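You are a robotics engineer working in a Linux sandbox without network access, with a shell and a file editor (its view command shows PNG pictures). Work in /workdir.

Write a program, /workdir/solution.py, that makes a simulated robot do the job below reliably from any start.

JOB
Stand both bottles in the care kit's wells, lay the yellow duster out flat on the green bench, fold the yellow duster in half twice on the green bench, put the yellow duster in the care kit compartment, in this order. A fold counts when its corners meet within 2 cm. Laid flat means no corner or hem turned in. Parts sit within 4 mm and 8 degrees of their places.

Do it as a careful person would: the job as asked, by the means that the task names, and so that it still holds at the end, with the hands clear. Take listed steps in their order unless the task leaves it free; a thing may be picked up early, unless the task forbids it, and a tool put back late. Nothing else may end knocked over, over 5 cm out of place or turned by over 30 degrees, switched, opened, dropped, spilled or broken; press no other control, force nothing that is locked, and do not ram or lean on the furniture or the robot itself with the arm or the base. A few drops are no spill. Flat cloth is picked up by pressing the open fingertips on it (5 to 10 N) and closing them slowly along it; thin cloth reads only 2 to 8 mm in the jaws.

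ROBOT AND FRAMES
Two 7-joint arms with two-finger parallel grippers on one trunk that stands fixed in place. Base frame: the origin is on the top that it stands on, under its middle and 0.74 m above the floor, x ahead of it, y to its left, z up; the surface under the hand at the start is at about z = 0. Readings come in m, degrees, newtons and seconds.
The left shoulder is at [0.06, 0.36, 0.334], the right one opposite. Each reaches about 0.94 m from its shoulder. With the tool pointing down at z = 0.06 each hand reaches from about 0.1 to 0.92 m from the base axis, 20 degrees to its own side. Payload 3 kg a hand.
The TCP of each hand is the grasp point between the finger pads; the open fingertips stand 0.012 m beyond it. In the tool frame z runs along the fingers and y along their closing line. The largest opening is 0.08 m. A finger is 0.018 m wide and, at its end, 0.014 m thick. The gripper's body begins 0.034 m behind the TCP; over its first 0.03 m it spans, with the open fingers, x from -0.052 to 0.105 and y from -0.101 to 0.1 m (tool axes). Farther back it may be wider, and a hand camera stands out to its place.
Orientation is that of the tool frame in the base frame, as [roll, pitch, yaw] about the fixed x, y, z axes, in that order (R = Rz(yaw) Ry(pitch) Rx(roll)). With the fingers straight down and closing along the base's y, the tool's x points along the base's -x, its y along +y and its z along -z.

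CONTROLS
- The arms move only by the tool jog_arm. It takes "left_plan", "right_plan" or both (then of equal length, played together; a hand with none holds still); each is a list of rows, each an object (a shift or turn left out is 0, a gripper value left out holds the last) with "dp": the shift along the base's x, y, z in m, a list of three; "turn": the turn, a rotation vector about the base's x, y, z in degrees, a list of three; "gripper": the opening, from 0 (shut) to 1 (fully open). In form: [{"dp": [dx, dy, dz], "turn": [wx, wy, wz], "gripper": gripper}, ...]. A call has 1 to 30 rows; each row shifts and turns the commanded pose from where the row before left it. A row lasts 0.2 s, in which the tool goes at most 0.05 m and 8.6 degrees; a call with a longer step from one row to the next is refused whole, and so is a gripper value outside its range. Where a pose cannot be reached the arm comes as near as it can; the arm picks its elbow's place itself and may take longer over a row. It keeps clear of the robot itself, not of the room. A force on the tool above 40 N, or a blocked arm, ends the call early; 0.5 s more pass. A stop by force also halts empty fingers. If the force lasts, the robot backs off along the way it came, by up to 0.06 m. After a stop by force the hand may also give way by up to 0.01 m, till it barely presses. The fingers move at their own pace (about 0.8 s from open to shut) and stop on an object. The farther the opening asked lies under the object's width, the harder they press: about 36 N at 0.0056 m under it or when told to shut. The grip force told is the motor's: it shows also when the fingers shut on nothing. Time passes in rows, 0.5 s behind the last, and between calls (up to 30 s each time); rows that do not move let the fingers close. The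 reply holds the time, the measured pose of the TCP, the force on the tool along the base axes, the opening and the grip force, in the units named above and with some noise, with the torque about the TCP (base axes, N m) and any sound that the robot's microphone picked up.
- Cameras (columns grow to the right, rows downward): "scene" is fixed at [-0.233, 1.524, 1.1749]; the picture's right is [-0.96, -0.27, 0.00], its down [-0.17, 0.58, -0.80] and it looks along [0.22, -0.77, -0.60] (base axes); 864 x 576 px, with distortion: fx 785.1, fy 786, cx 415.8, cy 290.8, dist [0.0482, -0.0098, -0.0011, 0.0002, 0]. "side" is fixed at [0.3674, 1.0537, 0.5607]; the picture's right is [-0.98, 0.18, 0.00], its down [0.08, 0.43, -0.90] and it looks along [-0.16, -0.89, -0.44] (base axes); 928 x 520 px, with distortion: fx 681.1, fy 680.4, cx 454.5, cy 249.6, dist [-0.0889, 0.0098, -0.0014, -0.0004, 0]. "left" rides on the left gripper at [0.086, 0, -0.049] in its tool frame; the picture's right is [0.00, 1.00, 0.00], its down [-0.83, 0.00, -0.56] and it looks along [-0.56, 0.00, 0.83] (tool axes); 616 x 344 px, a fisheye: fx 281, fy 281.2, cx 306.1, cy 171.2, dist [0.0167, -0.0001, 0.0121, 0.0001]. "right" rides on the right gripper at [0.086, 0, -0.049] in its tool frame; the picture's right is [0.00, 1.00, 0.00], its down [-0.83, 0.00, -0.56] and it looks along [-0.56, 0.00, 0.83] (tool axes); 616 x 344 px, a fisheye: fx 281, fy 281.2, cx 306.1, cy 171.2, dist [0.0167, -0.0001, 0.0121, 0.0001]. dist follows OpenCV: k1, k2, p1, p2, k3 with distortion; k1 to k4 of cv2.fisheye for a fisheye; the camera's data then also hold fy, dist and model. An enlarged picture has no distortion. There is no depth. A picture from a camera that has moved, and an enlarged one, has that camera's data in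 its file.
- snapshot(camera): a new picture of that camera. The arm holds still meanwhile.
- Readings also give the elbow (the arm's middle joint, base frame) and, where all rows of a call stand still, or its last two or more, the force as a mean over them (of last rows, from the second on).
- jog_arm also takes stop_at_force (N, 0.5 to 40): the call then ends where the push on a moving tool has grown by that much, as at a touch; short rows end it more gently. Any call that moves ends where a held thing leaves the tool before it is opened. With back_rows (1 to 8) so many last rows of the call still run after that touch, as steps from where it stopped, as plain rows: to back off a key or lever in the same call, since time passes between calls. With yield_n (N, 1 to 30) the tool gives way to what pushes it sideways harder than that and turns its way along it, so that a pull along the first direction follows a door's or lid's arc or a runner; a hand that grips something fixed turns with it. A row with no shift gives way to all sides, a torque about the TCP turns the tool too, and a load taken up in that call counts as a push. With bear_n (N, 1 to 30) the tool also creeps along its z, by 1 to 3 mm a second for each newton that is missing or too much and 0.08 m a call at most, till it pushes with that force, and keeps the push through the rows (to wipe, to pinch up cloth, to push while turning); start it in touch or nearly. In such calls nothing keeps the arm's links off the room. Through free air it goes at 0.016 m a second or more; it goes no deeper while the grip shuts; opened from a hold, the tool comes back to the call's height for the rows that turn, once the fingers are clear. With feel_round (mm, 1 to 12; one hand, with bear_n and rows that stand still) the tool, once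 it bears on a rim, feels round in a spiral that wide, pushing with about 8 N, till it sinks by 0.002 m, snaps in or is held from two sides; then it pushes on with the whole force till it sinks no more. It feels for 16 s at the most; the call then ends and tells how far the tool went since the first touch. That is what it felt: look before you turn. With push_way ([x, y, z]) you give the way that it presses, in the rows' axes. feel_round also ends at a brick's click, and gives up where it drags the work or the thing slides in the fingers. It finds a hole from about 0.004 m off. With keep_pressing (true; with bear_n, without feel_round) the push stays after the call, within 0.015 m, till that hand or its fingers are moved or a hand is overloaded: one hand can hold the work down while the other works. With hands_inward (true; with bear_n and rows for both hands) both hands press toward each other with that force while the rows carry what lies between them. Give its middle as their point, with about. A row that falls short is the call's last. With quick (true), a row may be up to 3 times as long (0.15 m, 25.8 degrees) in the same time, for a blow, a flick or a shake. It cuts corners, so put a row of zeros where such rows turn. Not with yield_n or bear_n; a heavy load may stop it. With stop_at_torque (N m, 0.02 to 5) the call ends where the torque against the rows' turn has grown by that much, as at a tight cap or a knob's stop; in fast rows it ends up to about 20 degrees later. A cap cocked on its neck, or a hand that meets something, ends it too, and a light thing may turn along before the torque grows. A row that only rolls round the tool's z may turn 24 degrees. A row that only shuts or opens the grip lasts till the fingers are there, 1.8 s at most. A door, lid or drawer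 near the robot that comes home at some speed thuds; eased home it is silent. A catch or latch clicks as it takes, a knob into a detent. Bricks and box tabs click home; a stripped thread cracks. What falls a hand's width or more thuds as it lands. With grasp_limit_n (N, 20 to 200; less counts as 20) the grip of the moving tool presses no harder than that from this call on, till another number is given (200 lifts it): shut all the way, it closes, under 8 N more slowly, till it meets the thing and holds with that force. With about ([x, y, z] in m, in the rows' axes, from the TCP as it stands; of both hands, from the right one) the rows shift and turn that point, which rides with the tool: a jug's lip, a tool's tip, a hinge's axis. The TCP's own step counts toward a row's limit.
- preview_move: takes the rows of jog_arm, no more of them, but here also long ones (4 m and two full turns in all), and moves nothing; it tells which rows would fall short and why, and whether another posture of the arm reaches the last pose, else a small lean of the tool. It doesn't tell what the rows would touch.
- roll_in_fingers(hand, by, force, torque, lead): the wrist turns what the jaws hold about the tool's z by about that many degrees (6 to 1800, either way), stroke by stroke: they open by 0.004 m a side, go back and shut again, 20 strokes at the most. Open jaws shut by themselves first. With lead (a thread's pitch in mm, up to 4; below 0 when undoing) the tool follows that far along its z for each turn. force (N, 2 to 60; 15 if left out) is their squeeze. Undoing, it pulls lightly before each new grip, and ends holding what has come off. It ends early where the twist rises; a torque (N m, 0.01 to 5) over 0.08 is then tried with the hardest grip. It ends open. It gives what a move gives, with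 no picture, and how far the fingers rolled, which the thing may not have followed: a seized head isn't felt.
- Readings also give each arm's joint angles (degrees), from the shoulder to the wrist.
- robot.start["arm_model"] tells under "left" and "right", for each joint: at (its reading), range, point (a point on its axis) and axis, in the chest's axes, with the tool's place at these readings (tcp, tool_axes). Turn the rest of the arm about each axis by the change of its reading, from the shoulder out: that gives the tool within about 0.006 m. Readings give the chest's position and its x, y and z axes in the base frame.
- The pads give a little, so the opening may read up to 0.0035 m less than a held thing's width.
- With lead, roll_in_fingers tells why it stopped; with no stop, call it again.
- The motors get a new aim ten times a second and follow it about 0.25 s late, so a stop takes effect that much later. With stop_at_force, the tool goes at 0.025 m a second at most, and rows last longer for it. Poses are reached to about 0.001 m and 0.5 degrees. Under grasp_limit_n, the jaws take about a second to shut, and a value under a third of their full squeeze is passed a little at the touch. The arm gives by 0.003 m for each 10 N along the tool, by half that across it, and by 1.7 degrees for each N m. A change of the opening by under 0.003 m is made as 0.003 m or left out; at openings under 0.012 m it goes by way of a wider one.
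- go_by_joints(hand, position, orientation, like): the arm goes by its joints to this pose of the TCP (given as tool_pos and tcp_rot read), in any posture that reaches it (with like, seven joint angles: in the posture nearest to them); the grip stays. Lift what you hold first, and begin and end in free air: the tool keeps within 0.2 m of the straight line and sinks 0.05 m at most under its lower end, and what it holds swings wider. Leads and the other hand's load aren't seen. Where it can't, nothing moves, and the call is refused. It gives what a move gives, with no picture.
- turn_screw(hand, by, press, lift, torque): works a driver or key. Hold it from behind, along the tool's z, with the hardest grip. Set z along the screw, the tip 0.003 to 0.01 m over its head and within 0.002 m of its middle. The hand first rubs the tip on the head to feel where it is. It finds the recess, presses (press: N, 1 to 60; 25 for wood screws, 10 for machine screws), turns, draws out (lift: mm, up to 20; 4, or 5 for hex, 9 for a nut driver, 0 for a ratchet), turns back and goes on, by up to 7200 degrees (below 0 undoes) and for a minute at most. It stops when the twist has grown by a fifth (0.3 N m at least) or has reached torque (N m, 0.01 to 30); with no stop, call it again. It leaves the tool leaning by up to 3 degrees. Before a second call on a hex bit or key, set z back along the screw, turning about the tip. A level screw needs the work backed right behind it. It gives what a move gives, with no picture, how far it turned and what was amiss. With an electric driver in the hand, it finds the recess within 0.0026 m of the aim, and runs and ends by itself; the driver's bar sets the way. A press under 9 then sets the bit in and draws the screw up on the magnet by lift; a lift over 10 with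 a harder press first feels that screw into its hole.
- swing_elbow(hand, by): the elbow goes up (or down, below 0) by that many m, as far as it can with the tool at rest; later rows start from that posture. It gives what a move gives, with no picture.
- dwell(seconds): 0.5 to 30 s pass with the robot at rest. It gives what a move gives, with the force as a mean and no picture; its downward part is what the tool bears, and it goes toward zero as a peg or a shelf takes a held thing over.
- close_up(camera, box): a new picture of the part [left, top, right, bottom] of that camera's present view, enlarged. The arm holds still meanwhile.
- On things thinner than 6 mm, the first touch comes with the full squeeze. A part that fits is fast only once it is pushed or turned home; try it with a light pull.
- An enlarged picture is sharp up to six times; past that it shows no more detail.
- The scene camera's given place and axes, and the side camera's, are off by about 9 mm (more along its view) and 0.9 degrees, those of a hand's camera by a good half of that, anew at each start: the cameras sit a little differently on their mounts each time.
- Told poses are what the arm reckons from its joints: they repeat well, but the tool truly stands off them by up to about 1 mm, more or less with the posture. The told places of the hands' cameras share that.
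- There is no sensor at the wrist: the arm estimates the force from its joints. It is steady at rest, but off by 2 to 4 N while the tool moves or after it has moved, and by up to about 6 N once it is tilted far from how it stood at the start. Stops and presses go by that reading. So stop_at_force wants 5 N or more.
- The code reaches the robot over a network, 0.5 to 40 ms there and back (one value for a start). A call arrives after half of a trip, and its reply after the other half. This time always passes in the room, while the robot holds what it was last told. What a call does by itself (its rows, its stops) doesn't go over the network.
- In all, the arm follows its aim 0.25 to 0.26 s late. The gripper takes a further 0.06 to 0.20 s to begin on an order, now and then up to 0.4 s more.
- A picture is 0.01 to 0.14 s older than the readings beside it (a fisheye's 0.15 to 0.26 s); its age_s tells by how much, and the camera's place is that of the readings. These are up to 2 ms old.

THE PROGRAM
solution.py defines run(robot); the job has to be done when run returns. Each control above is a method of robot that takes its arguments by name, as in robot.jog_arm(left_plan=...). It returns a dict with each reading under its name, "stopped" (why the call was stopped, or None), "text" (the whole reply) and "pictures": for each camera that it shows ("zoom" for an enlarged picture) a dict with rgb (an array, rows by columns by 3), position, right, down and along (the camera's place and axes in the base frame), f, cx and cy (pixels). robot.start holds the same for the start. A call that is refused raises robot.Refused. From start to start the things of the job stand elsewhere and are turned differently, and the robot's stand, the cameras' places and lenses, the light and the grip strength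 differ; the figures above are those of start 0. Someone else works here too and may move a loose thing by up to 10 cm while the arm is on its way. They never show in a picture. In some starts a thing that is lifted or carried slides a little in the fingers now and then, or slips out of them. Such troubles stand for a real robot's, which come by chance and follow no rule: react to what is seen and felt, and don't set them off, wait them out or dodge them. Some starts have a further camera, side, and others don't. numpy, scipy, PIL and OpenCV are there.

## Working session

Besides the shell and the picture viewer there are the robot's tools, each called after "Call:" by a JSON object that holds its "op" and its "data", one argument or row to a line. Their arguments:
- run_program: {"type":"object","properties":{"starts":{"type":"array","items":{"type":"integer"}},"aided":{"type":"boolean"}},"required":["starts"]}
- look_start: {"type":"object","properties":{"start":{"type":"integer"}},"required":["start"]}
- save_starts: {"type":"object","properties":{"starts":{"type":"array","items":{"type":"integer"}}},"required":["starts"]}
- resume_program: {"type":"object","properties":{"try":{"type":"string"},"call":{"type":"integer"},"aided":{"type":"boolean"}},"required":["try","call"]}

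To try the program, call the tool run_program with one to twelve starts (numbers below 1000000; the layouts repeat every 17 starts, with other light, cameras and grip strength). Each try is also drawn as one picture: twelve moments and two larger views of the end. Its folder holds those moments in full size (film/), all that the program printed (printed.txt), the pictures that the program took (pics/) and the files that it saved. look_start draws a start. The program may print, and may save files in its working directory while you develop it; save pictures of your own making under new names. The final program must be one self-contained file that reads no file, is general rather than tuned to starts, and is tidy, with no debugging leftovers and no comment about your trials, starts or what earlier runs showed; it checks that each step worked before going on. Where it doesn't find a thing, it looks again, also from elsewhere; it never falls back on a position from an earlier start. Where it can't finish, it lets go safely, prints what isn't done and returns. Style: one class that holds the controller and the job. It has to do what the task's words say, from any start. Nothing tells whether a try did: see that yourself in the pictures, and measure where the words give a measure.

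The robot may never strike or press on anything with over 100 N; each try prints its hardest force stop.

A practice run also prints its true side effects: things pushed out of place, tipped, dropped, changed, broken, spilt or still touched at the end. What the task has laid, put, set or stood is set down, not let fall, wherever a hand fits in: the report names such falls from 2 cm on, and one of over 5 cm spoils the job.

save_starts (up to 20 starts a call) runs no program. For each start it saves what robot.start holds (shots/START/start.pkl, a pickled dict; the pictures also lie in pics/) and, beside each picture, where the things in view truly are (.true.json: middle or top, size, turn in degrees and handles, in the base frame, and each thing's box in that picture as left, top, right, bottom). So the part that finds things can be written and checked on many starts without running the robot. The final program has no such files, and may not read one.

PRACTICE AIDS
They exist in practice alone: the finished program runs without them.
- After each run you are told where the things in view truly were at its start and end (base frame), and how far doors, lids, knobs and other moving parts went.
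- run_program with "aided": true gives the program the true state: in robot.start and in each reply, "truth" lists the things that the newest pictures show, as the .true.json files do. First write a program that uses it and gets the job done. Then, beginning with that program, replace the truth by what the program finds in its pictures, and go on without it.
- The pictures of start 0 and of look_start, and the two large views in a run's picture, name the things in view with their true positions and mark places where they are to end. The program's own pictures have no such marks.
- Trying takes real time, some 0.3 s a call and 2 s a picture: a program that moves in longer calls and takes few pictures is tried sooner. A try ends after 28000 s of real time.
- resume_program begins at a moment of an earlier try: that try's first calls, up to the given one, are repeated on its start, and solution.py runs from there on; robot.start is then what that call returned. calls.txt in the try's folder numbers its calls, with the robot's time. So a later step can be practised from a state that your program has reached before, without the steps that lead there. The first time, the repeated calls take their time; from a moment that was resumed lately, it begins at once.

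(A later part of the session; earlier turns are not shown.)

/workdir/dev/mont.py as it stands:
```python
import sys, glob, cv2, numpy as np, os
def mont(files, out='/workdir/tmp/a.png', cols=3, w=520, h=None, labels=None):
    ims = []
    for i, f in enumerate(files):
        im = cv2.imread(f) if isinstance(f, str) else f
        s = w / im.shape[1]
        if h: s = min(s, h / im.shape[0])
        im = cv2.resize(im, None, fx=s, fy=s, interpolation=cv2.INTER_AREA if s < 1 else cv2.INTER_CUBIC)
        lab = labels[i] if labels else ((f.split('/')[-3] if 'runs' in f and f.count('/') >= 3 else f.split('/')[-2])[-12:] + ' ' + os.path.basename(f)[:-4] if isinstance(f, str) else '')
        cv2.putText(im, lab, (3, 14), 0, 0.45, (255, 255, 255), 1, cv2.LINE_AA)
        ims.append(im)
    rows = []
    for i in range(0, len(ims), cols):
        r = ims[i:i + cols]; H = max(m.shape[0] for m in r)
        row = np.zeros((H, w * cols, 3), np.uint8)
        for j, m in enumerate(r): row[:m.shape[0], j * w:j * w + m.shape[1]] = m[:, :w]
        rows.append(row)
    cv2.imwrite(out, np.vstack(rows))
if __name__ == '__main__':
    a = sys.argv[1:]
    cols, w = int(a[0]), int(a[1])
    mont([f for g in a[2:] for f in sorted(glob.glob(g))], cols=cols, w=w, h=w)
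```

Call:
{"op": "run_program", "data": {
  "starts": [0,1,2,3,4,5,6,7,8,9,12,15],
  "aided": true
}}

```text
start 0: the program ran to its end; ended at 702 s after 396 calls; force stops 9, the hardest at 40 N; side effects: none; picture: runs/065_start0/film.png
truly, at the start (base frame, m): wooden care kit middle [0.361, -0.444, 0.015], turned 8.0 degrees; white polish bottle middle [0.601, -0.467, 0.057], turned -153.0 degrees; yellow oil bottle middle [0.651, -0.308, 0.049], turned -116.0 degrees; yellow duster middle [0.328, 0.271, 0.024], its own corners [[0.287, 0.256, 0.001], [0.364, 0.195, 0.001], [0.307, 0.247, 0.004], [0.271, 0.355, 0.001]], 15% lying open; green bench top [0.338, -0.09, 0.0], turned 90.0 degrees; care kit compartment top [0.33, -0.448, 0.005], turned 8.0 degrees; small enamel tin middle [0.675, 0.3, 0.036], turned -120.0 degrees; hand brush middle [0.67, -0.11, 0.039], turned -86.0 degrees; wood stain tin middle [0.66, 0.41, 0.059], turned -80.0 degrees
truly, at the end (base frame, m): wooden care kit middle [0.334, -0.56, 0.015], turned -1.0 degrees; white polish bottle middle [0.435, -0.514, 0.062], turned -146.0 degrees; yellow oil bottle middle [0.434, -0.608, 0.054], turned -125.0 degrees; yellow duster middle [0.329, -0.447, 0.017], its own corners [[0.391, -0.383, 0.012], [0.372, -0.4, 0.001], [0.39, -0.379, 0.001], [0.394, -0.379, 0.002]], 20% lying open; green bench top [0.338, -0.09, 0.0], turned 90.0 degrees; care kit compartment top [0.302, -0.56, 0.005], turned -1.0 degrees; wood stain tin middle [0.66, 0.41, 0.059], turned -80.0 degrees; small enamel tin middle [0.675, 0.3, 0.036], turned -120.0 degrees; hand brush middle [0.67, -0.11, 0.039], turned -86.0 degrees

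start 1: the program ran to its end; ended at 847 s after 405 calls; force stops 0; side effects: none; picture: runs/065_start1/film.png
truly, at the start (base frame, m): wooden care kit middle [0.456, -0.476, 0.015], turned 3.0 degrees; white polish bottle middle [0.46, -0.298, 0.057], turned -137.0 degrees; yellow oil bottle middle [0.542, -0.187, 0.049], turned -143.0 degrees; yellow duster middle [0.311, 0.356, 0.019], its own corners [[0.286, 0.375, 0.001], [0.286, 0.273, 0.001], [0.266, 0.365, 0.001], [0.304, 0.461, 0.001]], 18% lying open; green bench top [0.288, -0.04, 0.0], turned 90.0 degrees; care kit compartment top [0.424, -0.477, 0.005], turned 3.0 degrees; hand brush middle [0.62, -0.06, 0.039], turned -86.0 degrees; small enamel tin middle [0.625, 0.35, 0.036], turned -120.0 degrees; wood stain tin middle [0.61, 0.46, 0.059], turned -80.0 degrees
truly, at the end (base frame, m): wooden care kit middle [0.456, -0.476, 0.015], turned 3.0 degrees; white polish bottle middle [0.554, -0.423, 0.062], turned -137.0 degrees; yellow oil bottle middle [0.558, -0.52, 0.054], turned -143.0 degrees; yellow duster middle [0.403, 0.071, 0.01], its own corners [[0.429, 0.263, 0.001], [0.44, 0.131, 0.001], [0.377, -0.109, 0.011], [0.421, 0.121, 0.018]], 25% lying open; green bench top [0.288, -0.04, 0.0], turned 90.0 degrees; care kit compartment top [0.424, -0.477, 0.005], turned 3.0 degrees; wood stain tin middle [0.61, 0.46, 0.059], turned -80.0 degrees; small enamel tin middle [0.625, 0.35, 0.036], turned -120.0 degrees; hand brush middle [0.62, -0.06, 0.039], turned -86.0 degrees

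start 2: the program ran to its end; ended at 955 s after 467 calls; force stops 5, the hardest at 40 N; side effects: none; picture: runs/065_start2/film.png
truly, at the start (base frame, m): wooden care kit middle [0.326, -0.388, 0.015], turned 113.0 degrees; white polish bottle middle [0.528, -0.301, 0.057], turned -106.0 degrees; yellow oil bottle middle [0.499, -0.166, 0.049], turned -116.0 degrees; yellow duster middle [0.368, 0.409, 0.023], its own corners [[0.315, 0.41, 0.003], [0.338, 0.305, 0.001], [0.35, 0.443, 0.028], [0.392, 0.513, 0.02]], 18% lying open; green bench top [0.337, 0.01, 0.0], turned 90.0 degrees; care kit compartment top [0.338, -0.418, 0.005], turned 113.0 degrees; small enamel tin middle [0.675, 0.4, 0.036], turned -120.0 degrees; wood stain tin middle [0.66, 0.51, 0.059], turned -80.0 degrees; hand brush middle [0.67, -0.01, 0.039], turned -86.0 degrees
truly, at the end (base frame, m): wooden care kit middle [0.326, -0.388, 0.015], turned 113.0 degrees; white polish bottle middle [0.241, -0.315, 0.062], turned -146.0 degrees; yellow oil bottle middle [0.332, -0.277, 0.054], turned -116.0 degrees; yellow duster middle [0.434, 0.025, 0.002], its own corners [[0.594, 0.163, 0.007], [0.293, 0.177, 0.019], [0.277, -0.13, 0.001], [0.592, -0.124, 0.001]], 95% lying open; green bench top [0.337, 0.01, 0.0], turned 90.0 degrees; care kit compartment top [0.338, -0.418, 0.005], turned 113.0 degrees; small enamel tin middle [0.675, 0.4, 0.036], turned -120.0 degrees; wood stain tin middle [0.66, 0.51, 0.059], turned -80.0 degrees; hand brush middle [0.67, -0.01, 0.039], turned -86.0 degrees

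start 3: the program ran to its end; ended at 1149 s after 629 calls; force stops 6, the hardest at 40 N; side effects: none; picture: runs/065_start3/film.png
truly, at the start (base frame, m): wooden care kit middle [0.281, -0.355, 0.015], turned -6.0 degrees; white polish bottle middle [0.605, -0.42, 0.057], turned -164.0 degrees; yellow oil bottle middle [0.355, -0.187, 0.049], turned -78.0 degrees; yellow duster middle [0.335, 0.238, 0.024], its own corners [[0.282, 0.247, 0.001], [0.31, 0.166, 0.001], [0.289, 0.232, 0.035], [0.322, 0.34, 0.001]], 16% lying open; green bench top [0.338, -0.09, 0.0], turned 90.0 degrees; care kit compartment top [0.249, -0.351, 0.005], turned -6.0 degrees; hand brush middle [0.67, -0.11, 0.039], turned -86.0 degrees; small enamel tin middle [0.675, 0.3, 0.036], turned -120.0 degrees; wood stain tin middle [0.66, 0.41, 0.059], turned -80.0 degrees
truly, at the end (base frame, m): wooden care kit middle [0.282, -0.355, 0.015], turned -6.0 degrees; white polish bottle middle [0.385, -0.318, 0.062], turned 146.0 degrees; yellow oil bottle middle [0.377, -0.413, 0.054], turned -77.0 degrees; yellow duster middle [0.313, 0.04, 0.005], its own corners [[0.349, 0.058, 0.005], [0.259, -0.015, 0.001], [0.24, -0.031, 0.004], [0.255, -0.037, 0.019]], 26% lying open; green bench top [0.338, -0.09, 0.0], turned 90.0 degrees; care kit compartment top [0.25, -0.352, 0.005], turned -6.0 degrees; wood stain tin middle [0.66, 0.41, 0.059], turned -80.0 degrees; small enamel tin middle [0.675, 0.3, 0.036], turned -120.0 degrees; hand brush middle [0.67, -0.11, 0.039], turned -86.0 degrees

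start 4: the program ran to its end; ended at 949 s after 461 calls; force stops 1, the hardest at 40 N; side effects: none; picture: runs/065_start4/film.png
truly, at the start (base frame, m): wooden care kit middle [0.275, -0.436, 0.015], turned 83.0 degrees; white polish bottle middle [0.466, -0.336, 0.057], turned 36.0 degrees; yellow oil bottle middle [0.59, -0.296, 0.049], turned 164.0 degrees; yellow duster middle [0.403, 0.187, 0.025], its own corners [[0.355, 0.204, 0.003], [0.372, 0.127, 0.001], [0.359, 0.203, 0.041], [0.405, 0.287, 0.004]], 17% lying open; green bench top [0.338, -0.09, 0.0], turned 90.0 degrees; care kit compartment top [0.272, -0.468, 0.005], turned 83.0 degrees; small enamel tin middle [0.675, 0.3, 0.036], turned -120.0 degrees; hand brush middle [0.67, -0.11, 0.039], turned -86.0 degrees; wood stain tin middle [0.66, 0.41, 0.059], turned -80.0 degrees
truly, at the end (base frame, m): wooden care kit middle [0.275, -0.436, 0.015], turned 83.0 degrees; white polish bottle middle [0.241, -0.331, 0.062], turned 46.0 degrees; yellow oil bottle middle [0.335, -0.342, 0.054], turned -166.0 degrees; yellow duster middle [0.392, 0.033, 0.008], its own corners [[0.253, -0.056, 0.001], [0.337, 0.148, 0.001], [0.42, 0.173, 0.002], [0.423, -0.091, 0.001]], 50% lying open; green bench top [0.338, -0.09, 0.0], turned 90.0 degrees; care kit compartment top [0.272, -0.468, 0.005], turned 83.0 degrees; wood stain tin middle [0.66, 0.41, 0.059], turned -80.0 degrees; small enamel tin middle [0.675, 0.3, 0.036], turned -120.0 degrees; hand brush middle [0.67, -0.11, 0.039], turned -86.0 degrees

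start 5: the program ran to its end; ended at 740 s after 374 calls; force stops 1, the hardest at 40 N; side effects: none; picture: runs/065_start5/film.png
truly, at the start (base frame, m): wooden care kit middle [0.27, -0.375, 0.015], turned -98.0 degrees; white polish bottle middle [0.496, -0.243, 0.057], turned -149.0 degrees; yellow oil bottle middle [0.595, -0.47, 0.049], turned 140.0 degrees; yellow duster middle [0.327, 0.195, 0.022], its own corners [[0.286, 0.183, 0.001], [0.349, 0.121, 0.001], [0.288, 0.165, 0.001], [0.268, 0.29, 0.007]], 15% lying open; green bench top [0.338, -0.09, 0.0], turned 90.0 degrees; care kit compartment top [0.274, -0.344, 0.005], turned -98.0 degrees; small enamel tin middle [0.675, 0.3, 0.036], turned -120.0 degrees; hand brush middle [0.67, -0.11, 0.039], turned -86.0 degrees; wood stain tin middle [0.66, 0.41, 0.059], turned -80.0 degrees
truly, at the end (base frame, m): wooden care kit middle [0.269, -0.375, 0.015], turned -98.0 degrees; white polish bottle middle [0.301, -0.482, 0.062], turned -145.0 degrees; yellow oil bottle middle [0.207, -0.467, 0.054], turned 57.0 degrees; yellow duster middle [0.275, -0.344, 0.009], its own corners [[0.333, -0.425, 0.012], [0.344, -0.43, 0.006], [0.341, -0.426, 0.008], [0.334, -0.43, 0.008]], 26% lying open; green bench top [0.338, -0.09, 0.0], turned 90.0 degrees; care kit compartment top [0.274, -0.344, 0.005], turned -98.0 degrees; wood stain tin middle [0.66, 0.41, 0.059], turned -80.0 degrees; small enamel tin middle [0.675, 0.3, 0.036], turned -120.0 degrees; hand brush middle [0.67, -0.11, 0.039], turned -86.0 degrees

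start 6: the program ran to its end; ended at 590 s after 296 calls; force stops 0; side effects: none; picture: runs/065_start6/film.png
truly, at the start (base frame, m): wooden care kit middle [0.294, -0.37, 0.015], turned 178.0 degrees; white polish bottle middle [0.477, -0.383, 0.057], turned -143.0 degrees; yellow oil bottle middle [0.582, -0.387, 0.049], turned -68.0 degrees; yellow duster middle [0.418, 0.183, 0.023], its own corners [[0.384, 0.175, 0.001], [0.431, 0.101, 0.001], [0.401, 0.158, 0.001], [0.364, 0.277, 0.001]], 17% lying open; green bench top [0.337, -0.09, 0.0], turned 90.0 degrees; care kit compartment top [0.325, -0.371, 0.005], turned 178.0 degrees; hand brush middle [0.67, -0.11, 0.039], turned -86.0 degrees; small enamel tin middle [0.675, 0.3, 0.036], turned -120.0 degrees; wood stain tin middle [0.66, 0.41, 0.059], turned -80.0 degrees
truly, at the end (base frame, m): wooden care kit middle [0.295, -0.369, 0.015], turned 178.0 degrees; white polish bottle middle [0.194, -0.414, 0.062], turned 176.0 degrees; yellow oil bottle middle [0.197, -0.318, 0.054], turned -98.0 degrees; yellow duster middle [0.318, -0.372, 0.012], its own corners [[0.377, -0.301, 0.021], [0.381, -0.315, 0.021], [0.404, -0.313, 0.006], [0.398, -0.31, 0.008]], 23% lying open; green bench top [0.337, -0.09, 0.0], turned 90.0 degrees; care kit compartment top [0.327, -0.371, 0.005], turned 178.0 degrees; wood stain tin middle [0.66, 0.41, 0.059], turned -80.0 degrees; small enamel tin middle [0.675, 0.3, 0.036], turned -120.0 degrees; hand brush middle [0.67, -0.11, 0.039], turned -86.0 degrees

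start 7: the program ran to its end; ended at 967 s after 470 calls; force stops 0; side effects: none; picture: runs/065_start7/film.png
truly, at the start (base frame, m): wooden care kit middle [0.307, -0.325, 0.015], turned -65.0 degrees; white polish bottle middle [0.577, -0.214, 0.057], turned -163.0 degrees; yellow oil bottle middle [0.573, -0.353, 0.049], turned 171.0 degrees; yellow duster middle [0.334, 0.277, 0.019], its own corners [[0.307, 0.281, 0.001], [0.352, 0.203, 0.001], [0.302, 0.258, 0.003], [0.289, 0.374, 0.008]], 16% lying open; green bench top [0.338, 0.01, 0.0], turned 90.0 degrees; care kit compartment top [0.294, -0.296, 0.005], turned -65.0 degrees; hand brush middle [0.67, -0.01, 0.039], turned -86.0 degrees; small enamel tin middle [0.675, 0.4, 0.036], turned -120.0 degrees; wood stain tin middle [0.66, 0.51, 0.059], turned -80.0 degrees
truly, at the end (base frame, m): wooden care kit middle [0.307, -0.325, 0.015], turned -66.0 degrees; white polish bottle middle [0.392, -0.398, 0.062], turned -164.0 degrees; yellow oil bottle middle [0.304, -0.436, 0.054], turned -135.0 degrees; yellow duster middle [0.486, 0.086, 0.011], its own corners [[0.381, 0.087, 0.006], [0.516, 0.252, 0.001], [0.486, 0.128, 0.001], [0.501, -0.062, 0.004]], 33% lying open; green bench top [0.338, 0.01, 0.0], turned 90.0 degrees; care kit compartment top [0.294, -0.296, 0.005], turned -66.0 degrees; small enamel tin middle [0.675, 0.4, 0.036], turned -120.0 degrees; wood stain tin middle [0.66, 0.51, 0.059], turned -80.0 degrees; hand brush middle [0.67, -0.01, 0.039], turned -86.0 degrees

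start 8: the program ran to its end; ended at 1041 s after 551 calls; force stops 31, the hardest at 40 N; side effects: none; picture: runs/065_start8/film.png
truly, at the start (base frame, m): wooden care kit middle [0.303, -0.425, 0.015], turned 30.0 degrees; white polish bottle middle [0.646, -0.447, 0.057], turned -132.0 degrees; yellow oil bottle middle [0.576, -0.248, 0.049], turned 68.0 degrees; yellow duster middle [0.407, 0.247, 0.021], its own corners [[0.348, 0.268, 0.004], [0.374, 0.178, 0.001], [0.377, 0.252, 0.054], [0.409, 0.375, 0.013]], 18% lying open; green bench top [0.338, -0.09, 0.0], turned 90.0 degrees; care kit compartment top [0.275, -0.441, 0.005], turned 30.0 degrees; hand brush middle [0.67, -0.11, 0.039], turned -86.0 degrees; small enamel tin middle [0.675, 0.3, 0.036], turned -120.0 degrees
truly, at the end (base frame, m): wooden care kit middle [0.303, -0.425, 0.015], turned 30.0 degrees; white polish bottle middle [0.365, -0.333, 0.062], turned 24.0 degrees; yellow oil bottle middle [0.413, -0.416, 0.054], turned 76.0 degrees; yellow duster middle [0.388, 0.002, 0.002], its own corners [[0.496, -0.166, 0.001], [0.258, -0.117, 0.001], [0.301, 0.167, 0.001], [0.511, 0.118, 0.001]], 79% lying open; green bench top [0.338, -0.09, 0.0], turned 90.0 degrees; care kit compartment top [0.275, -0.441, 0.005], turned 30.0 degrees; wood stain tin middle [0.66, 0.41, 0.059], turned -80.0 degrees; small enamel tin middle [0.675, 0.3, 0.036], turned -120.0 degrees; hand brush middle [0.67, -0.11, 0.039], turned -86.0 degrees

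start 9: the program ran to its end; ended at 1045 s after 546 calls; force stops 7, the hardest at 40 N; side effects: none; picture: runs/065_start9/film.png
truly, at the start (base frame, m): wooden care kit middle [0.295, -0.39, 0.015], turned -106.0 degrees; white polish bottle middle [0.41, -0.125, 0.057], turned 71.0 degrees; yellow oil bottle middle [0.55, -0.256, 0.049], turned 116.0 degrees; yellow duster middle [0.292, 0.353, 0.021], its own corners [[0.257, 0.333, 0.001], [0.293, 0.251, 0.001], [0.253, 0.311, 0.001], [0.323, 0.461, 0.001]], 18% lying open; green bench top [0.338, 0.01, 0.0], turned 90.0 degrees; care kit compartment top [0.304, -0.359, 0.005], turned -106.0 degrees; small enamel tin middle [0.675, 0.4, 0.036], turned -120.0 degrees; wood stain tin middle [0.66, 0.51, 0.059], turned -80.0 degrees; hand brush middle [0.67, -0.01, 0.039], turned -86.0 degrees
truly, at the end (base frame, m): wooden care kit middle [0.295, -0.39, 0.015], turned -106.0 degrees; white polish bottle middle [0.315, -0.5, 0.062], turned 71.0 degrees; yellow oil bottle middle [0.222, -0.472, 0.054], turned 66.0 degrees; yellow duster middle [0.395, 0.006, 0.002], its own corners [[0.265, 0.181, 0.001], [0.228, -0.117, 0.001], [0.537, -0.165, 0.001], [0.523, 0.133, 0.001]], 84% lying open; green bench top [0.338, 0.01, 0.0], turned 90.0 degrees; care kit compartment top [0.304, -0.359, 0.005], turned -106.0 degrees; small enamel tin middle [0.675, 0.4, 0.036], turned -120.0 degrees; wood stain tin middle [0.66, 0.51, 0.059], turned -80.0 degrees; hand brush middle [0.67, -0.01, 0.039], turned -86.0 degrees

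start 12: the program ran to its end; ended at 912 s after 437 calls; force stops 5, the hardest at 40 N; side effects: none; picture: runs/065_start12/film.png
truly, at the start (base frame, m): wooden care kit middle [0.292, -0.364, 0.015], turned -88.0 degrees; white polish bottle middle [0.462, -0.155, 0.057], turned -144.0 degrees; yellow oil bottle middle [0.579, -0.22, 0.049], turned 4.0 degrees; yellow duster middle [0.296, 0.315, 0.022], its own corners [[0.253, 0.305, 0.001], [0.312, 0.226, 0.001], [0.258, 0.309, 0.01], [0.248, 0.397, 0.001]], 16% lying open; green bench top [0.338, 0.01, 0.0], turned 90.0 degrees; care kit compartment top [0.291, -0.332, 0.005], turned -88.0 degrees; hand brush middle [0.67, -0.01, 0.039], turned -86.0 degrees; small enamel tin middle [0.675, 0.4, 0.036], turned -120.0 degrees; wood stain tin middle [0.66, 0.51, 0.059], turned -80.0 degrees
truly, at the end (base frame, m): wooden care kit middle [0.292, -0.364, 0.015], turned -88.0 degrees; white polish bottle middle [0.343, -0.462, 0.062], turned -149.0 degrees; yellow oil bottle middle [0.247, -0.467, 0.054], turned -66.0 degrees; yellow duster middle [0.371, 0.001, 0.002], its own corners [[0.552, 0.122, 0.001], [0.276, 0.179, 0.003], [0.216, -0.124, 0.003], [0.471, -0.159, 0.001]], 89% lying open; green bench top [0.338, 0.01, 0.0], turned 90.0 degrees; care kit compartment top [0.29, -0.332, 0.005], turned -88.0 degrees; small enamel tin middle [0.675, 0.4, 0.036], turned -120.0 degrees; wood stain tin middle [0.66, 0.51, 0.059], turned -80.0 degrees; hand brush middle [0.67, -0.01, 0.039], turned -86.0 degrees

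start 15: the program ran to its end; ended at 943 s after 518 calls; force stops 26, the hardest at 47 N; side effects: back hand brush was pushed out of place; picture: runs/065_start15/film.png
truly, at the start (base frame, m): wooden care kit middle [0.435, -0.181, 0.015], turned -95.0 degrees; white polish bottle middle [0.501, -0.388, 0.057], turned -178.0 degrees; yellow oil bottle middle [0.265, -0.373, 0.049], turned -103.0 degrees; yellow duster middle [0.431, 0.346, 0.022], its own corners [[0.403, 0.313, 0.001], [0.473, 0.254, 0.001], [0.405, 0.3, 0.001], [0.42, 0.479, 0.001]], 19% lying open; green bench top [0.337, 0.01, 0.0], turned 90.0 degrees; care kit compartment top [0.437, -0.149, 0.005], turned -95.0 degrees; small enamel tin middle [0.675, 0.4, 0.036], turned -120.0 degrees; hand brush middle [0.67, -0.01, 0.039], turned -86.0 degrees; wood stain tin middle [0.66, 0.51, 0.059], turned -80.0 degrees
truly, at the end (base frame, m): wooden care kit middle [0.544, -0.141, 0.015], turned -125.0 degrees; white polish bottle middle [0.47, -0.297, 0.057], turned 179.0 degrees; yellow oil bottle middle [0.377, -0.279, 0.049], turned -107.0 degrees; yellow duster middle [0.402, 0.19, 0.009], its own corners [[0.456, 0.272, 0.002], [0.384, 0.046, 0.012], [0.447, 0.284, 0.003], [0.351, 0.248, 0.001]], 38% lying open; green bench top [0.337, 0.01, 0.0], turned 90.0 degrees; care kit compartment top [0.563, -0.115, 0.005], turned -125.0 degrees; small enamel tin middle [0.675, 0.4, 0.036], turned -120.0 degrees; wood stain tin middle [0.66, 0.51, 0.059], turned -80.0 degrees
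```

```bash
cd /workdir; cat dev/seq.py; python3 dev/seq.py 'runs/065_start*'
```

```text
import sys,re,glob
for f in sorted(glob.glob(sys.argv[1]+'/log.txt'),key=lambda f:int(re.search(r'start(\d+)',f)[1])):
    out=[]
    for l in open(f):
        w=l.split()
        if l.startswith('RES note'): out.append(f"{w[3][:4]}:{w[6] if w[6]!='call' else w[5]}")
        elif l.startswith('RES trouble'): 
            t='!'+' '.join(w[2:])[:40]
            if not out or out[-1]!=t: out.append(t)
        elif 'left the tool' in l: out.append('SLIP')
    print(f.split('/')[1][4:],' '.join(out)[:int(sys.argv[2]) if len(sys.argv)>2 else 420])
start0 hang:0.15 hang:0.33 hem:0.46 corn:0.64 hem:0.67 tug:0.9 tug:0.97 corn:0.99 tug:0.8 fram:0.93 tug:0.8 fold:0.97 F1:0.51 fold:0.51 F2:0.28 slid:0.28 F2:0.27 drag:0.27 F2:0.2 slid:0.2 F2:0.2 slid:0.2 F2:0.19 slid:0.19 F2:0.18 slid:0.18 F2:0.2 DONE:0.2
start1 hang:0.18 hang:0.33 hem:0.37 hem:0.35 hem:0.44 hem:0.36 hang:0.29 hang:0.21 hem:0.32 SLIP hang:0.33 hang:0.33 hang:0.33 hem:0.35 hem:0.34 hem:0.34 hang:0.44 tips:0.27 hang:0.42 hang:0.29
start2 hang:0.18 hem:0.46 hem:0.57 corn:0.83 fram:1.0 fram:0.81 fram:0.8 corn:0.99 fram:0.88 fram:0.81 hang:0.51 tips:0.31 hem:0.41 corn:0.8 fram:0.82 tug:0.83 tug:0.94 corn:0.97 tug:0.81 tug:0.95
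start3 hang:0.16 hang:0.28 hem:0.4 hem:0.38 hem:0.49 fram:0.85 tug:0.84 tug:0.89 corn:0.88 tug:0.73 tug:0.75 corn:0.76 tug:0.91 tug:0.94 corn:0.94 fram:0.84 tug:0.8 fram:0.89 fram:0.76 fram:0.83 corn:0.94 corn:0.94 tug:0.94 tug:0.96 corn:0.96 tug:0.87 fold:1.0 F1:0.52 fold:0.52 F2:0.26
start4 hang:0.17 hang:0.29 hem:0.32 hem:0.41 hem:0.5 hem:0.65 tug:0.78 corn:0.81 tug:0.86 fold:1.0 F1:0.53 fold:0.53 F2:0.25 hang:0.25 hang:0.16 hang:0.24 hem:0.38 hem:0.49 fram:0.68 hem:0.52 hem:0.53 SLIP
start5 SLIP hang:0.15 hang:0.27 hang:0.28 hem:0.34 hem:0.55 hang:0.51 hang:0.31 tips:0.28 hem:0.5 tug:0.86 tug:0.91 corn:0.92 corn:0.87 fold:1.0 F1:0.52 fold:0.52 F2:0.26 slid:0.26 F2:0.27 drag:0.27 F2:0.23 slid:0.23 F2:0.26 DONE:0.26
start6 SLIP hang:0.17 hang:0.28 hang:0.27 hem:0.3 corn:0.55 corn:0.99 tug:0.87 fold:0.99 F1:0.51 fold:0.51 F2:0.25 slid:0.25 F2:0.24 drag:0.24 F2:0.22 slid:0.22 F2:0.23 DONE:0.23
start7 hang:0.16 hang:0.28 tips:0.29 hem:0.6 tug:0.91 tug:0.98 fram:0.98 tug:0.85 fold:0.99 F1:0.53 fold:0.53 F2:0.27 hang:0.27 hang:0.23 hem:0.44 hem:0.65 tug:0.7 fram:0.89 fram:0.76 fram:0.77 corn:0.94 hang:0.23 hang:0.34 tips:0.38
start8 SLIP hang:0.18 hang:0.29 hem:0.48 hem:0.46 hem:0.49 fram:0.77 hem:0.92 fram:0.8 fram:0.83 corn:0.93 fram:0.9 tug:0.76 corn:0.85 corn:0.85 fram:0.76 fram:0.94 fram:0.97 fram:0.92 fram:0.79
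start9 hang:0.18 hem:0.36 hem:0.42 hem:0.35 tug:0.76 corn:0.94 fram:0.82 fram:0.78 corn:0.96 fram:0.95 corn:0.93 fram:0.81 fram:0.96 fram:0.84 corn:0.98 fram:0.8 corn:0.84 corn:0.97 tug:0.86 corn:1.0 corn:0.95 tug:0.85 tug:0.87
start12 hang:0.16 hang:0.27 hem:0.32 hem:0.44 hang:0.44 tips:0.34 hem:0.44 fram:0.78 corn:0.77 fram:0.84 hem:0.66 corn:0.84 fram:0.83 corn:0.99 fram:0.82 corn:0.84 corn:0.89 hem:0.86
start15 SLIP hang:0.19 hem:0.42 hang:0.41 hang:0.34 hang:0.29 hang:0.24 tips:0.32 hem:0.53 hem:0.52 tug:0.9 tug:0.95 corn:0.96 tug:0.79 tug:0.8 hang:0.87 hem:0.39 hem:0.39 hem:0.62 hem:0.59 hem:0.51 hang:0.5 hem:0.39 hang:0.43 hang:0.36
```

```bash
cd /workdir; for s in 0 1 2 3 4 5 6 7 8 9 12 15; do echo "== $s"; grep -h "RESULT\|trouble\|MOVED\|travel failed\|refused\|preview\|before wipe\|RES check\|RES first\|felt" runs/065_start$s/log.txt | sed 's/d01 d23 d12 d30 d02 d13//' | cut -c1-170 | awk '/MOVED/{m++; if(m>5) next} {print}' | grep -v "RES check\|RES first" | head -24; done
```

```text
== 0
RES MOVED yellow oil bottle [0.651, -0.308, 0.049] [0.489, -0.45, 0.087] 0
RES MOVED yellow oil bottle [0.489, -0.45, 0.087] [0.466, -0.478, 0.087] 0
RES MOVED yellow oil bottle [0.466, -0.478, 0.087] [0.467, -0.478, 0.054] 0
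RES MOVED white polish bottle [0.6, -0.467, 0.057] [0.486, -0.372, 0.094] 0
RES MOVED white polish bottle [0.486, -0.372, 0.094] [0.452, -0.383, 0.094] 0
RES refused it found no way there; nothing moved right [ 0.439 -0.077  0.1   90.329 32.     0.     0.05 ] [ 43.888  21.849  -0.    125.635 -26.691  58.745 -27.099] [-1.6,
RES refused it found no way there; nothing moved right [ 0.439 -0.077  0.1   90.329 32.     0.     0.05 ] [ 43.888  21.849  -0.    125.635 -26.691  58.745 -27.099] [-1.5,
RES refused it found no way there; nothing moved right [ 0.439 -0.077  0.1   90.329 32.     0.     0.05 ] [ 43.888  21.849  -0.    125.635 -26.691  58.745 -27.099] [-1.5,
RES refused it found no way there; nothing moved right [ 0.439 -0.077  0.1   90.329 32.     0.     0.05 ] [ 43.888  21.849  -0.    125.635 -26.691  58.745 -27.099] [-1.5,
RES refused it found no way there; nothing moved right [ 0.439 -0.077  0.1   90.329 32.     0.     0.05 ] [ 43.888  21.849  -0.    125.635 -26.691  58.745 -27.099] [-1.5,
RES travel failed {'left': array([  0.25 ,  -0.078,   0.053, -89.671,  10.   ,   0.   ,   0.05 ]), 'right': array([ 0.439, -0.077,  0.054, 90.329, 32.   ,  0.   ,  0.05 ]
RES RESULT F1   [299. 313.  28.   7. 319. 294.] [0.161 0.323] 0.96
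  #288 preview_move rt=1142 t=None
RES before wipe [[0.31, -0.047, 0.008], [0.264, -0.025, 0.001], [0.242, -0.041, 0.001], [0.305, -0.05, 0.009]]
RES RESULT F2   [28.  8. 28. 14. 12. 34.] [0.165 0.167] 0.95
RES RESULT F2   [28.  7. 27. 14. 13. 33.] [0.164 0.167] 0.96
RES RESULT F2   [26.  3. 27. 13. 12. 30.] [0.147 0.166] 0.83
RES RESULT F2   [27.  4. 27. 11. 12. 30.] [0.129 0.171] 0.87
RES RESULT F2   [27.  3. 28. 11. 12. 29.] [0.131 0.174] 0.83
RES RESULT F2   [28.  4. 28. 12. 13. 30.] [0.131 0.176] 0.79
RES RESULT F2   [28.  4. 28. 11. 12. 30.] [0.135 0.175] 0.81
== 1
RES MOVED yellow oil bottle [0.543, -0.187, 0.049] [0.558, -0.494, 0.087] 0
RES MOVED yellow oil bottle [0.558, -0.494, 0.087] [0.56, -0.518, 0.087] 0
RES MOVED yellow oil bottle [0.559, -0.52, 0.086] [0.558, -0.52, 0.054] 0
RES MOVED white polish bottle [0.46, -0.298, 0.057] [0.583, -0.408, 0.094] 0
RES MOVED white polish bottle [0.583, -0.408, 0.094] [0.554, -0.423, 0.094] 0
== 2
RES MOVED yellow oil bottle [0.499, -0.166, 0.049] [0.374, -0.277, 0.087] 0
RES MOVED yellow oil bottle [0.374, -0.277, 0.087] [0.332, -0.277, 0.087] 0
RES MOVED yellow oil bottle [0.332, -0.277, 0.087] [0.332, -0.277, 0.054] 0
RES MOVED white polish bottle [0.526, -0.3, 0.057] [0.29, -0.298, 0.094] 0
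RES MOVED white polish bottle [0.29, -0.298, 0.094] [0.241, -0.315, 0.095] 0
== 3
RES MOVED yellow oil bottle [0.355, -0.187, 0.049] [0.417, -0.412, 0.087] 1
RES MOVED yellow oil bottle [0.417, -0.412, 0.087] [0.378, -0.414, 0.087] 1
RES MOVED yellow oil bottle [0.378, -0.414, 0.087] [0.378, -0.414, 0.054] 1
RES MOVED white polish bottle [0.605, -0.421, 0.057] [0.397, -0.285, 0.095] 0
RES MOVED white polish bottle [0.397, -0.285, 0.095] [0.385, -0.318, 0.094] 0
RES RESULT F1   [302. 316.  26.   6. 321. 297.] [0.163 0.322] 0.98
  #586 preview_move rt=2568 t=None
RES before wipe [[0.405, 0.05, 0.023], [0.261, -0.016, 0.001], [0.241, -0.033, 0.004], [0.314, -0.041, 0.006]]
RES RESULT F2   [116.  22.  25. 134. 141.  29.] [0.167 0.168] 0.87
== 4
RES MOVED yellow oil bottle [0.59, -0.296, 0.049] [0.358, -0.383, 0.087] 0
RES MOVED yellow oil bottle [0.358, -0.383, 0.087] [0.335, -0.342, 0.087] 0
RES MOVED yellow oil bottle [0.335, -0.342, 0.087] [0.335, -0.342, 0.054] 0
RES MOVED white polish bottle [0.466, -0.335, 0.057] [0.284, -0.367, 0.095] 1
RES MOVED white polish bottle [0.284, -0.367, 0.095] [0.242, -0.33, 0.095] 1
RES refused it found no way there; nothing moved left [  0.424   0.213   0.1   -83.763  20.      0.      0.05 ] [ 26.01    7.026  -0.    149.149 -27.883  38.196 -33.556] 
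RES refused it found no way there; nothing moved left [  0.424   0.213   0.1   -83.763  20.      0.      0.05 ] [ 26.01    7.026  -0.    149.149 -27.883  38.196 -33.556] 
RES refused it found no way there; nothing moved left [  0.424   0.213   0.1   -83.763  20.      0.      0.05 ] [ 26.01    7.026  -0.    149.149 -27.883  38.196 -33.556] 
RES refused it found no way there; nothing moved left [  0.424   0.213   0.1   -83.763  20.      0.      0.05 ] [ 26.01    7.026  -0.    149.149 -27.883  38.196 -33.556] 
RES refused it found no way there; nothing moved left [  0.424   0.213   0.1   -83.763  20.      0.      0.05 ] [ 26.01    7.026  -0.    149.149 -27.883  38.196 -33.556] 
RES travel failed {'left': array([  0.424,   0.213,   0.054, -83.763,  20.   ,   0.   ,   0.05 ]), 'right': array([ 0.211,  0.19 ,  0.052, 96.237,  0.   ,  0.   ,  0.05 ]
RES RESULT F1   [298. 311.  21.   7. 314. 295.] [0.16  0.318] 0.97
  #246 preview_move rt=1235 t=None
RES before wipe [[0.308, -0.041, 0.015], [0.263, -0.025, 0.001], [0.248, -0.04, 0.001], [0.334, -0.041, 0.007]]
RES RESULT F2   [35. 35. 22. 13. 46. 26.] [0.163 0.164] 0.87
== 5
RES MOVED yellow oil bottle [0.595, -0.47, 0.049] [0.284, -0.457, 0.087] 0
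RES MOVED yellow oil bottle [0.284, -0.457, 0.087] [0.26, -0.457, 0.087] 0
RES MOVED yellow oil bottle [0.26, -0.457, 0.087] [0.205, -0.467, 0.087] 0
RES MOVED yellow oil bottle [0.205, -0.467, 0.087] [0.207, -0.467, 0.054] 1
RES MOVED white polish bottle [0.496, -0.242, 0.057] [0.473, -0.278, 0.057] 0
RES RESULT F1   [317. 309.   2.  15. 317. 309.] [0.163 0.322] 0.96
  #305 preview_move rt=1509 t=None
RES before wipe [[0.327, -0.044, 0.008], [0.257, -0.051, 0.001], [0.258, -0.052, 0.003], [0.324, -0.044, 0.018]]
RES RESULT F2   [32.  9.  2. 31. 30.  8.] [0.16  0.162] 0.97
RES RESULT F2   [32.  8.  2. 30. 30.  8.] [0.161 0.163] 0.97
RES RESULT F2   [6. 6. 2. 5. 4. 6.] [0.165 0.17 ] 0.84
RES RESULT F2   [13.  8.  5.  6.  9. 10.] [0.163 0.169] 0.91
== 6
RES MOVED yellow oil bottle [0.582, -0.387, 0.049] [0.306, -0.284, 0.087] 0
RES MOVED yellow oil bottle [0.306, -0.284, 0.087] [0.225, -0.267, 0.086] 0
RES MOVED yellow oil bottle [0.225, -0.267, 0.086] [0.196, -0.319, 0.086] 0
RES MOVED yellow oil bottle [0.196, -0.319, 0.086] [0.196, -0.319, 0.054] 0
RES MOVED white polish bottle [0.477, -0.383, 0.057] [0.258, -0.402, 0.062] 0
RES RESULT F1   [  7.   4. 316. 319. 322. 313.] [0.161 0.324] 0.97
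  #220 preview_move rt=1040 t=None
RES before wipe [[0.315, -0.033, 0.013], [0.312, -0.018, 0.018], [0.246, -0.02, 0.001], [0.25, -0.023, 0.002]]
RES RESULT F2   [10.  5. 26. 27. 31. 22.] [0.153 0.167] 0.92
RES RESULT F2   [17.  5. 19. 27. 31. 17.] [0.152 0.166] 0.93
RES RESULT F2   [14.  8. 30. 27. 35. 22.] [0.158 0.168] 0.83
RES RESULT F2   [15.  7. 28. 26. 33. 22.] [0.158 0.165] 0.87
== 7
RES MOVED yellow oil bottle [0.573, -0.353, 0.049] [0.346, -0.458, 0.087] 0
RES MOVED yellow oil bottle [0.346, -0.458, 0.087] [0.304, -0.436, 0.087] 0
RES MOVED yellow oil bottle [0.304, -0.436, 0.087] [0.304, -0.436, 0.054] 0
RES MOVED white polish bottle [0.576, -0.214, 0.057] [0.425, -0.416, 0.091] 0
RES MOVED white polish bottle [0.425, -0.416, 0.091] [0.392, -0.397, 0.091] 0
RES RESULT F1   [  9.   8. 315. 314. 320. 309.] [0.16  0.325] 0.97
  #193 preview_move rt=857 t=None
RES before wipe [[0.328, -0.042, 0.014], [0.327, -0.037, 0.014], [0.245, -0.038, 0.001], [0.252, -0.043, 0.005]]
RES RESULT F2   [63. 11. 67. 13. 19. 58.] [0.167 0.169] 0.92
== 8
RES MOVED yellow oil bottle [0.575, -0.248, 0.049] [0.452, -0.415, 0.087] 1
RES MOVED yellow oil bottle [0.452, -0.415, 0.087] [0.413, -0.416, 0.086] 1
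RES MOVED yellow oil bottle [0.413, -0.416, 0.086] [0.413, -0.416, 0.054] 0
RES MOVED white polish bottle [0.646, -0.447, 0.057] [0.365, -0.333, 0.095] 0
RES MOVED white polish bottle [0.365, -0.333, 0.094] [0.366, -0.333, 0.062] 0
RES refused it found no way there; nothing moved right [ 0.523 -0.127  0.3   86.522  0.     0.     0.062] [ 26.746  -2.932   0.    127.007  -0.     55.924 -59.78 ] [-1.1,
RES refused it found no way there; nothing moved right [ 0.523 -0.127  0.3   86.522  0.     0.     0.062] [ 26.746  -2.932   0.    127.007  -0.     55.924 -59.78 ] [-1.1,
RES refused it found no way there; nothing moved right [ 0.523 -0.127  0.3   86.522  0.     0.     0.062] [ 26.746  -2.932   0.    127.007  -0.     55.924 -59.78 ] [-1.1,
== 9
RES MOVED yellow oil bottle [0.55, -0.256, 0.049] [0.311, -0.425, 0.087] 0
RES MOVED yellow oil bottle [0.311, -0.425, 0.087] [0.274, -0.451, 0.087] 0
RES MOVED yellow oil bottle [0.274, -0.451, 0.087] [0.221, -0.471, 0.087] 0
RES MOVED yellow oil bottle [0.221, -0.471, 0.087] [0.222, -0.472, 0.054] 0
RES MOVED white polish bottle [0.41, -0.125, 0.057] [0.357, -0.424, 0.095] 0
RES refused it found no way there; nothing moved right [  0.483   0.125   0.1   174.825 -10.      0.      0.044] [  47.289   36.774    0.      99.961   10.387   49.865 -1
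RES refused it found no way there; nothing moved right [  0.483   0.125   0.1   174.825 -10.      0.      0.044] [  47.289   36.774    0.      99.961   10.387   49.865 -1
RES refused it found no way there; nothing moved right [  0.483   0.125   0.1   174.825 -10.      0.      0.044] [  47.289   36.774    0.      99.961   10.387   49.865 -1
RES refused it found no way there; nothing moved right [  0.483   0.125   0.1   174.825 -10.      0.      0.044] [  47.289   36.774    0.      99.961   10.387   49.865 -1
RES refused it found no way there; nothing moved right [  0.483   0.125   0.1   174.825 -10.      0.      0.044] [  47.289   36.774    0.      99.961   10.387   49.865 -1
RES travel failed {'left': array([ 0.262,  0.135,  0.1  , -5.175, 20.   , 18.   ,  0.044]), 'right': array([  0.483,   0.125,   0.1  , 174.825, -10.   ,   0.   ,   0.044]
== 12
RES MOVED yellow oil bottle [0.58, -0.22, 0.049] [0.352, -0.413, 0.086] 0
RES MOVED yellow oil bottle [0.352, -0.413, 0.086] [0.299, -0.457, 0.087] 0
RES MOVED yellow oil bottle [0.299, -0.457, 0.087] [0.247, -0.467, 0.087] 0
RES MOVED yellow oil bottle [0.247, -0.467, 0.087] [0.247, -0.467, 0.054] 0
RES MOVED white polish bottle [0.462, -0.155, 0.057] [0.384, -0.455, 0.094] 0
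== 15
RES MOVED wooden care kit [0.435, -0.181, 0.015] [0.455, -0.126, 0.015] 0
RES MOVED yellow oil bottle [0.265, -0.372, 0.049] [0.429, -0.275, 0.071] 1
RES MOVED yellow oil bottle [0.429, -0.275, 0.071] [0.416, -0.278, 0.05] 3
RES MOVED yellow oil bottle [0.417, -0.279, 0.049] [0.42, -0.276, 0.087] 1
RES MOVED yellow oil bottle [0.42, -0.276, 0.087] [0.377, -0.278, 0.087] 1
```

```bash
cd /workdir; rm -f tmp/a.png; python3 dev/mont.py 7 280 'runs/065_start2/n*.jpg' 'runs/065_start9/n*.jpg'; grep -h "inset\|RES note\|RES pinch\|stretch" runs/065_start9/log.txt | cut -c1-200 | sed 's/RES //' | awk '{printf "%s\n", $0}' | sed -E 's/\(\[[^]]*\]\)//g' | head -100 | cut -c1-90
```

```text
inset 0.012
note 1 hang 3.9 0.185 0.18 call 42 rt 109
pinch 0 {'left': (0.0031, 2.9, array)}
inset 0.028
note 2 hem 7.0 0.393 0.36 call 58 rt 180
pinch 0 {'left': (0.0028, 26.0, array), 'right': (0.0031, 26.0, array)}
stretch 0.197 0.271 [0.6, -4.0, 0.3] [0.5, 2.4, 1.8]
inset 0.012
note 3 hem 7.1 0.452 0.42 call 79 rt 298
pinch 0 {'right': (0.0031, 3.7, array), 'left': (0.0043, 25.9, array)}
stretch 0.264 0.311 [-0.3, -1.1, -0.4] [-1.5, 1.4, 0.9]
inset 0.028
note 4 hem 6.2 0.368 0.35 call 103 rt 426
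pinch 0 {'right': (0.0022, 25.7, array), 'left': (0.0028, 25.8, array)}
stretch 0.255 0.283 [0.2, -4.4, -0.1] [0.4, 1.6, 1.0]
note 5 tug 6.6 0.829 0.76 call 126 rt 525
inset 0.028
note 6 corners 7.8 1.039 0.94 call 139 rt 563
pinch 0 {'left': (0.0028, 7.8, array), 'right': (0.0022, 26.2, array)}
stretch 0.292 0.307 [-0.1, -3.0, -0.1] [0.7, 2.8, 0.5]
inset 0.028
note 7 frame 7.7 0.886 0.82 call 163 rt 686
pinch 0 {'left': (0.0, 20.6, array), 'right': (0.0019, 25.8, array)}
pinch 1 {'left': (0.0, 19.9, array)}
pinch 2 {'left': (0.0, 20.1, array)}
inset 0.012
note 8 frame 7.7 0.859 0.78 call 188 rt 823
pinch 0 {'right': (0.0025, 25.9, array), 'left': (0.0025, 25.6, array)}
stretch 0.229 0.289 [0.8, -3.4, -0.3] [0.1, 3.2, 1.2]
inset 0.012
note 9 corners 4.6 1.074 0.96 call 209 rt 923
pinch 0 {'left': (0.0028, 5.2, array), 'right': (0.0028, 8.4, array)}
stretch 0.292 0.296 [0.7, -2.6, 0.3] [-1.0, 0.8, 1.7]
inset 0.012
note 10 frame 4.6 1.051 0.95 call 233 rt 1054
pinch 0 {'right': (0.0028, 7.2, array), 'left': (0.0028, 4.1, array)}
stretch 0.291 0.293 [1.3, -1.5, 0.3] [-0.1, 1.1, 1.3]
inset 0.028
note 11 corners 7.0 1.032 0.93 call 258 rt 1196
pinch 0 {'right': (0.0031, 3.7, array), 'left': (0.0028, 5.6, array)}
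stretch 0.283 0.302 [0.9, -2.6, 0.0] [-0.5, 1.3, 1.6]
inset 0.012
note 12 frame 8.1 0.895 0.81 call 283 rt 1329
pinch 0 {'left': (0.0028, 6.4, array), 'right': (0.0031, 4.4, array)}
stretch 0.233 0.294 [0.1, -3.2, 0.1] [1.0, 1.8, 1.6]
inset 0.028
note 13 frame 9.6 1.056 0.96 call 308 rt 1475
pinch 0 {'right': (0.0025, 25.5, array), 'left': (0.0022, 25.9, array)}
stretch 0.278 0.294 [0.7, -3.1, 0.8] [0.3, 2.1, 1.9]
inset 0.012
note 14 frame 9.5 0.918 0.84 call 329 rt 1572
pinch 0 {'left': (0.0, 19.0, array), 'right': (0.0022, 25.9, array)}
pinch 1 {'left': (0.0022, 25.8, array)}
stretch 0.278 0.291 [0.3, -3.4, 0.1] [1.0, 1.8, 0.6]
inset 0.028
note 15 corners 5.0 1.073 0.98 call 358 rt 1667
pinch 0 {'left': (0.0025, 26.0, array), 'right': (0.0028, 25.9, array)}
stretch 0.296 0.296 [1.0, -4.6, 0.2] [0.2, 3.8, 1.9]
inset 0.028
note 16 frame 8.1 0.871 0.8 call 385 rt 1782
pinch 0 {'left': (0.0022, 25.8, array), 'right': (0.0022, 25.8, array)}
stretch 0.29 0.302 [1.6, -2.7, 0.2] [1.1, 0.8, 2.4]
inset 0.012
note 17 corners 4.5 0.924 0.84 call 407 rt 1871
pinch 0 {'right': (0.0025, 26.0, array), 'left': (0.0025, 25.7, array)}
stretch 0.294 0.295 [2.0, -5.3, 0.6] [0.7, 4.4, 1.1]
inset 0.028
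note 18 corners 5.1 1.063 0.97 call 428 rt 1974
pinch 0 {'right': (0.0028, 4.1, array), 'left': (0.0028, 3.5, array)}
stretch 0.295 0.299 [2.0, -1.2, -0.8] [-0.5, 1.6, 1.1]
note 19 tug 1.7 0.951 0.86 call 452 rt 2084
inset 0.012
note 20 corners 4.6 1.097 1.0 call 465 rt 2132
pinch 0 {'right': (0.0031, 3.5, array), 'left': (0.0028, 6.7, array)}
stretch 0.294 0.298 [2.4, -2.3, 0.2] [0.3, 1.0, 1.2]
inset 0.012
note 21 corners 6.7 1.033 0.95 call 490 rt 2246
pinch 0 {'right': (0.0025, 25.7, array), 'left': (0.0034, 25.6, array)}
stretch 0.282 0.282 [1.7, -5.4, -0.3] [0.1, 3.0, 1.2]
note 22 tug 8.9 0.927 0.85 call 512 rt 2321
note 23 tug 4.3 0.953 0.87 call 525 rt 2350
inset 0.028
```

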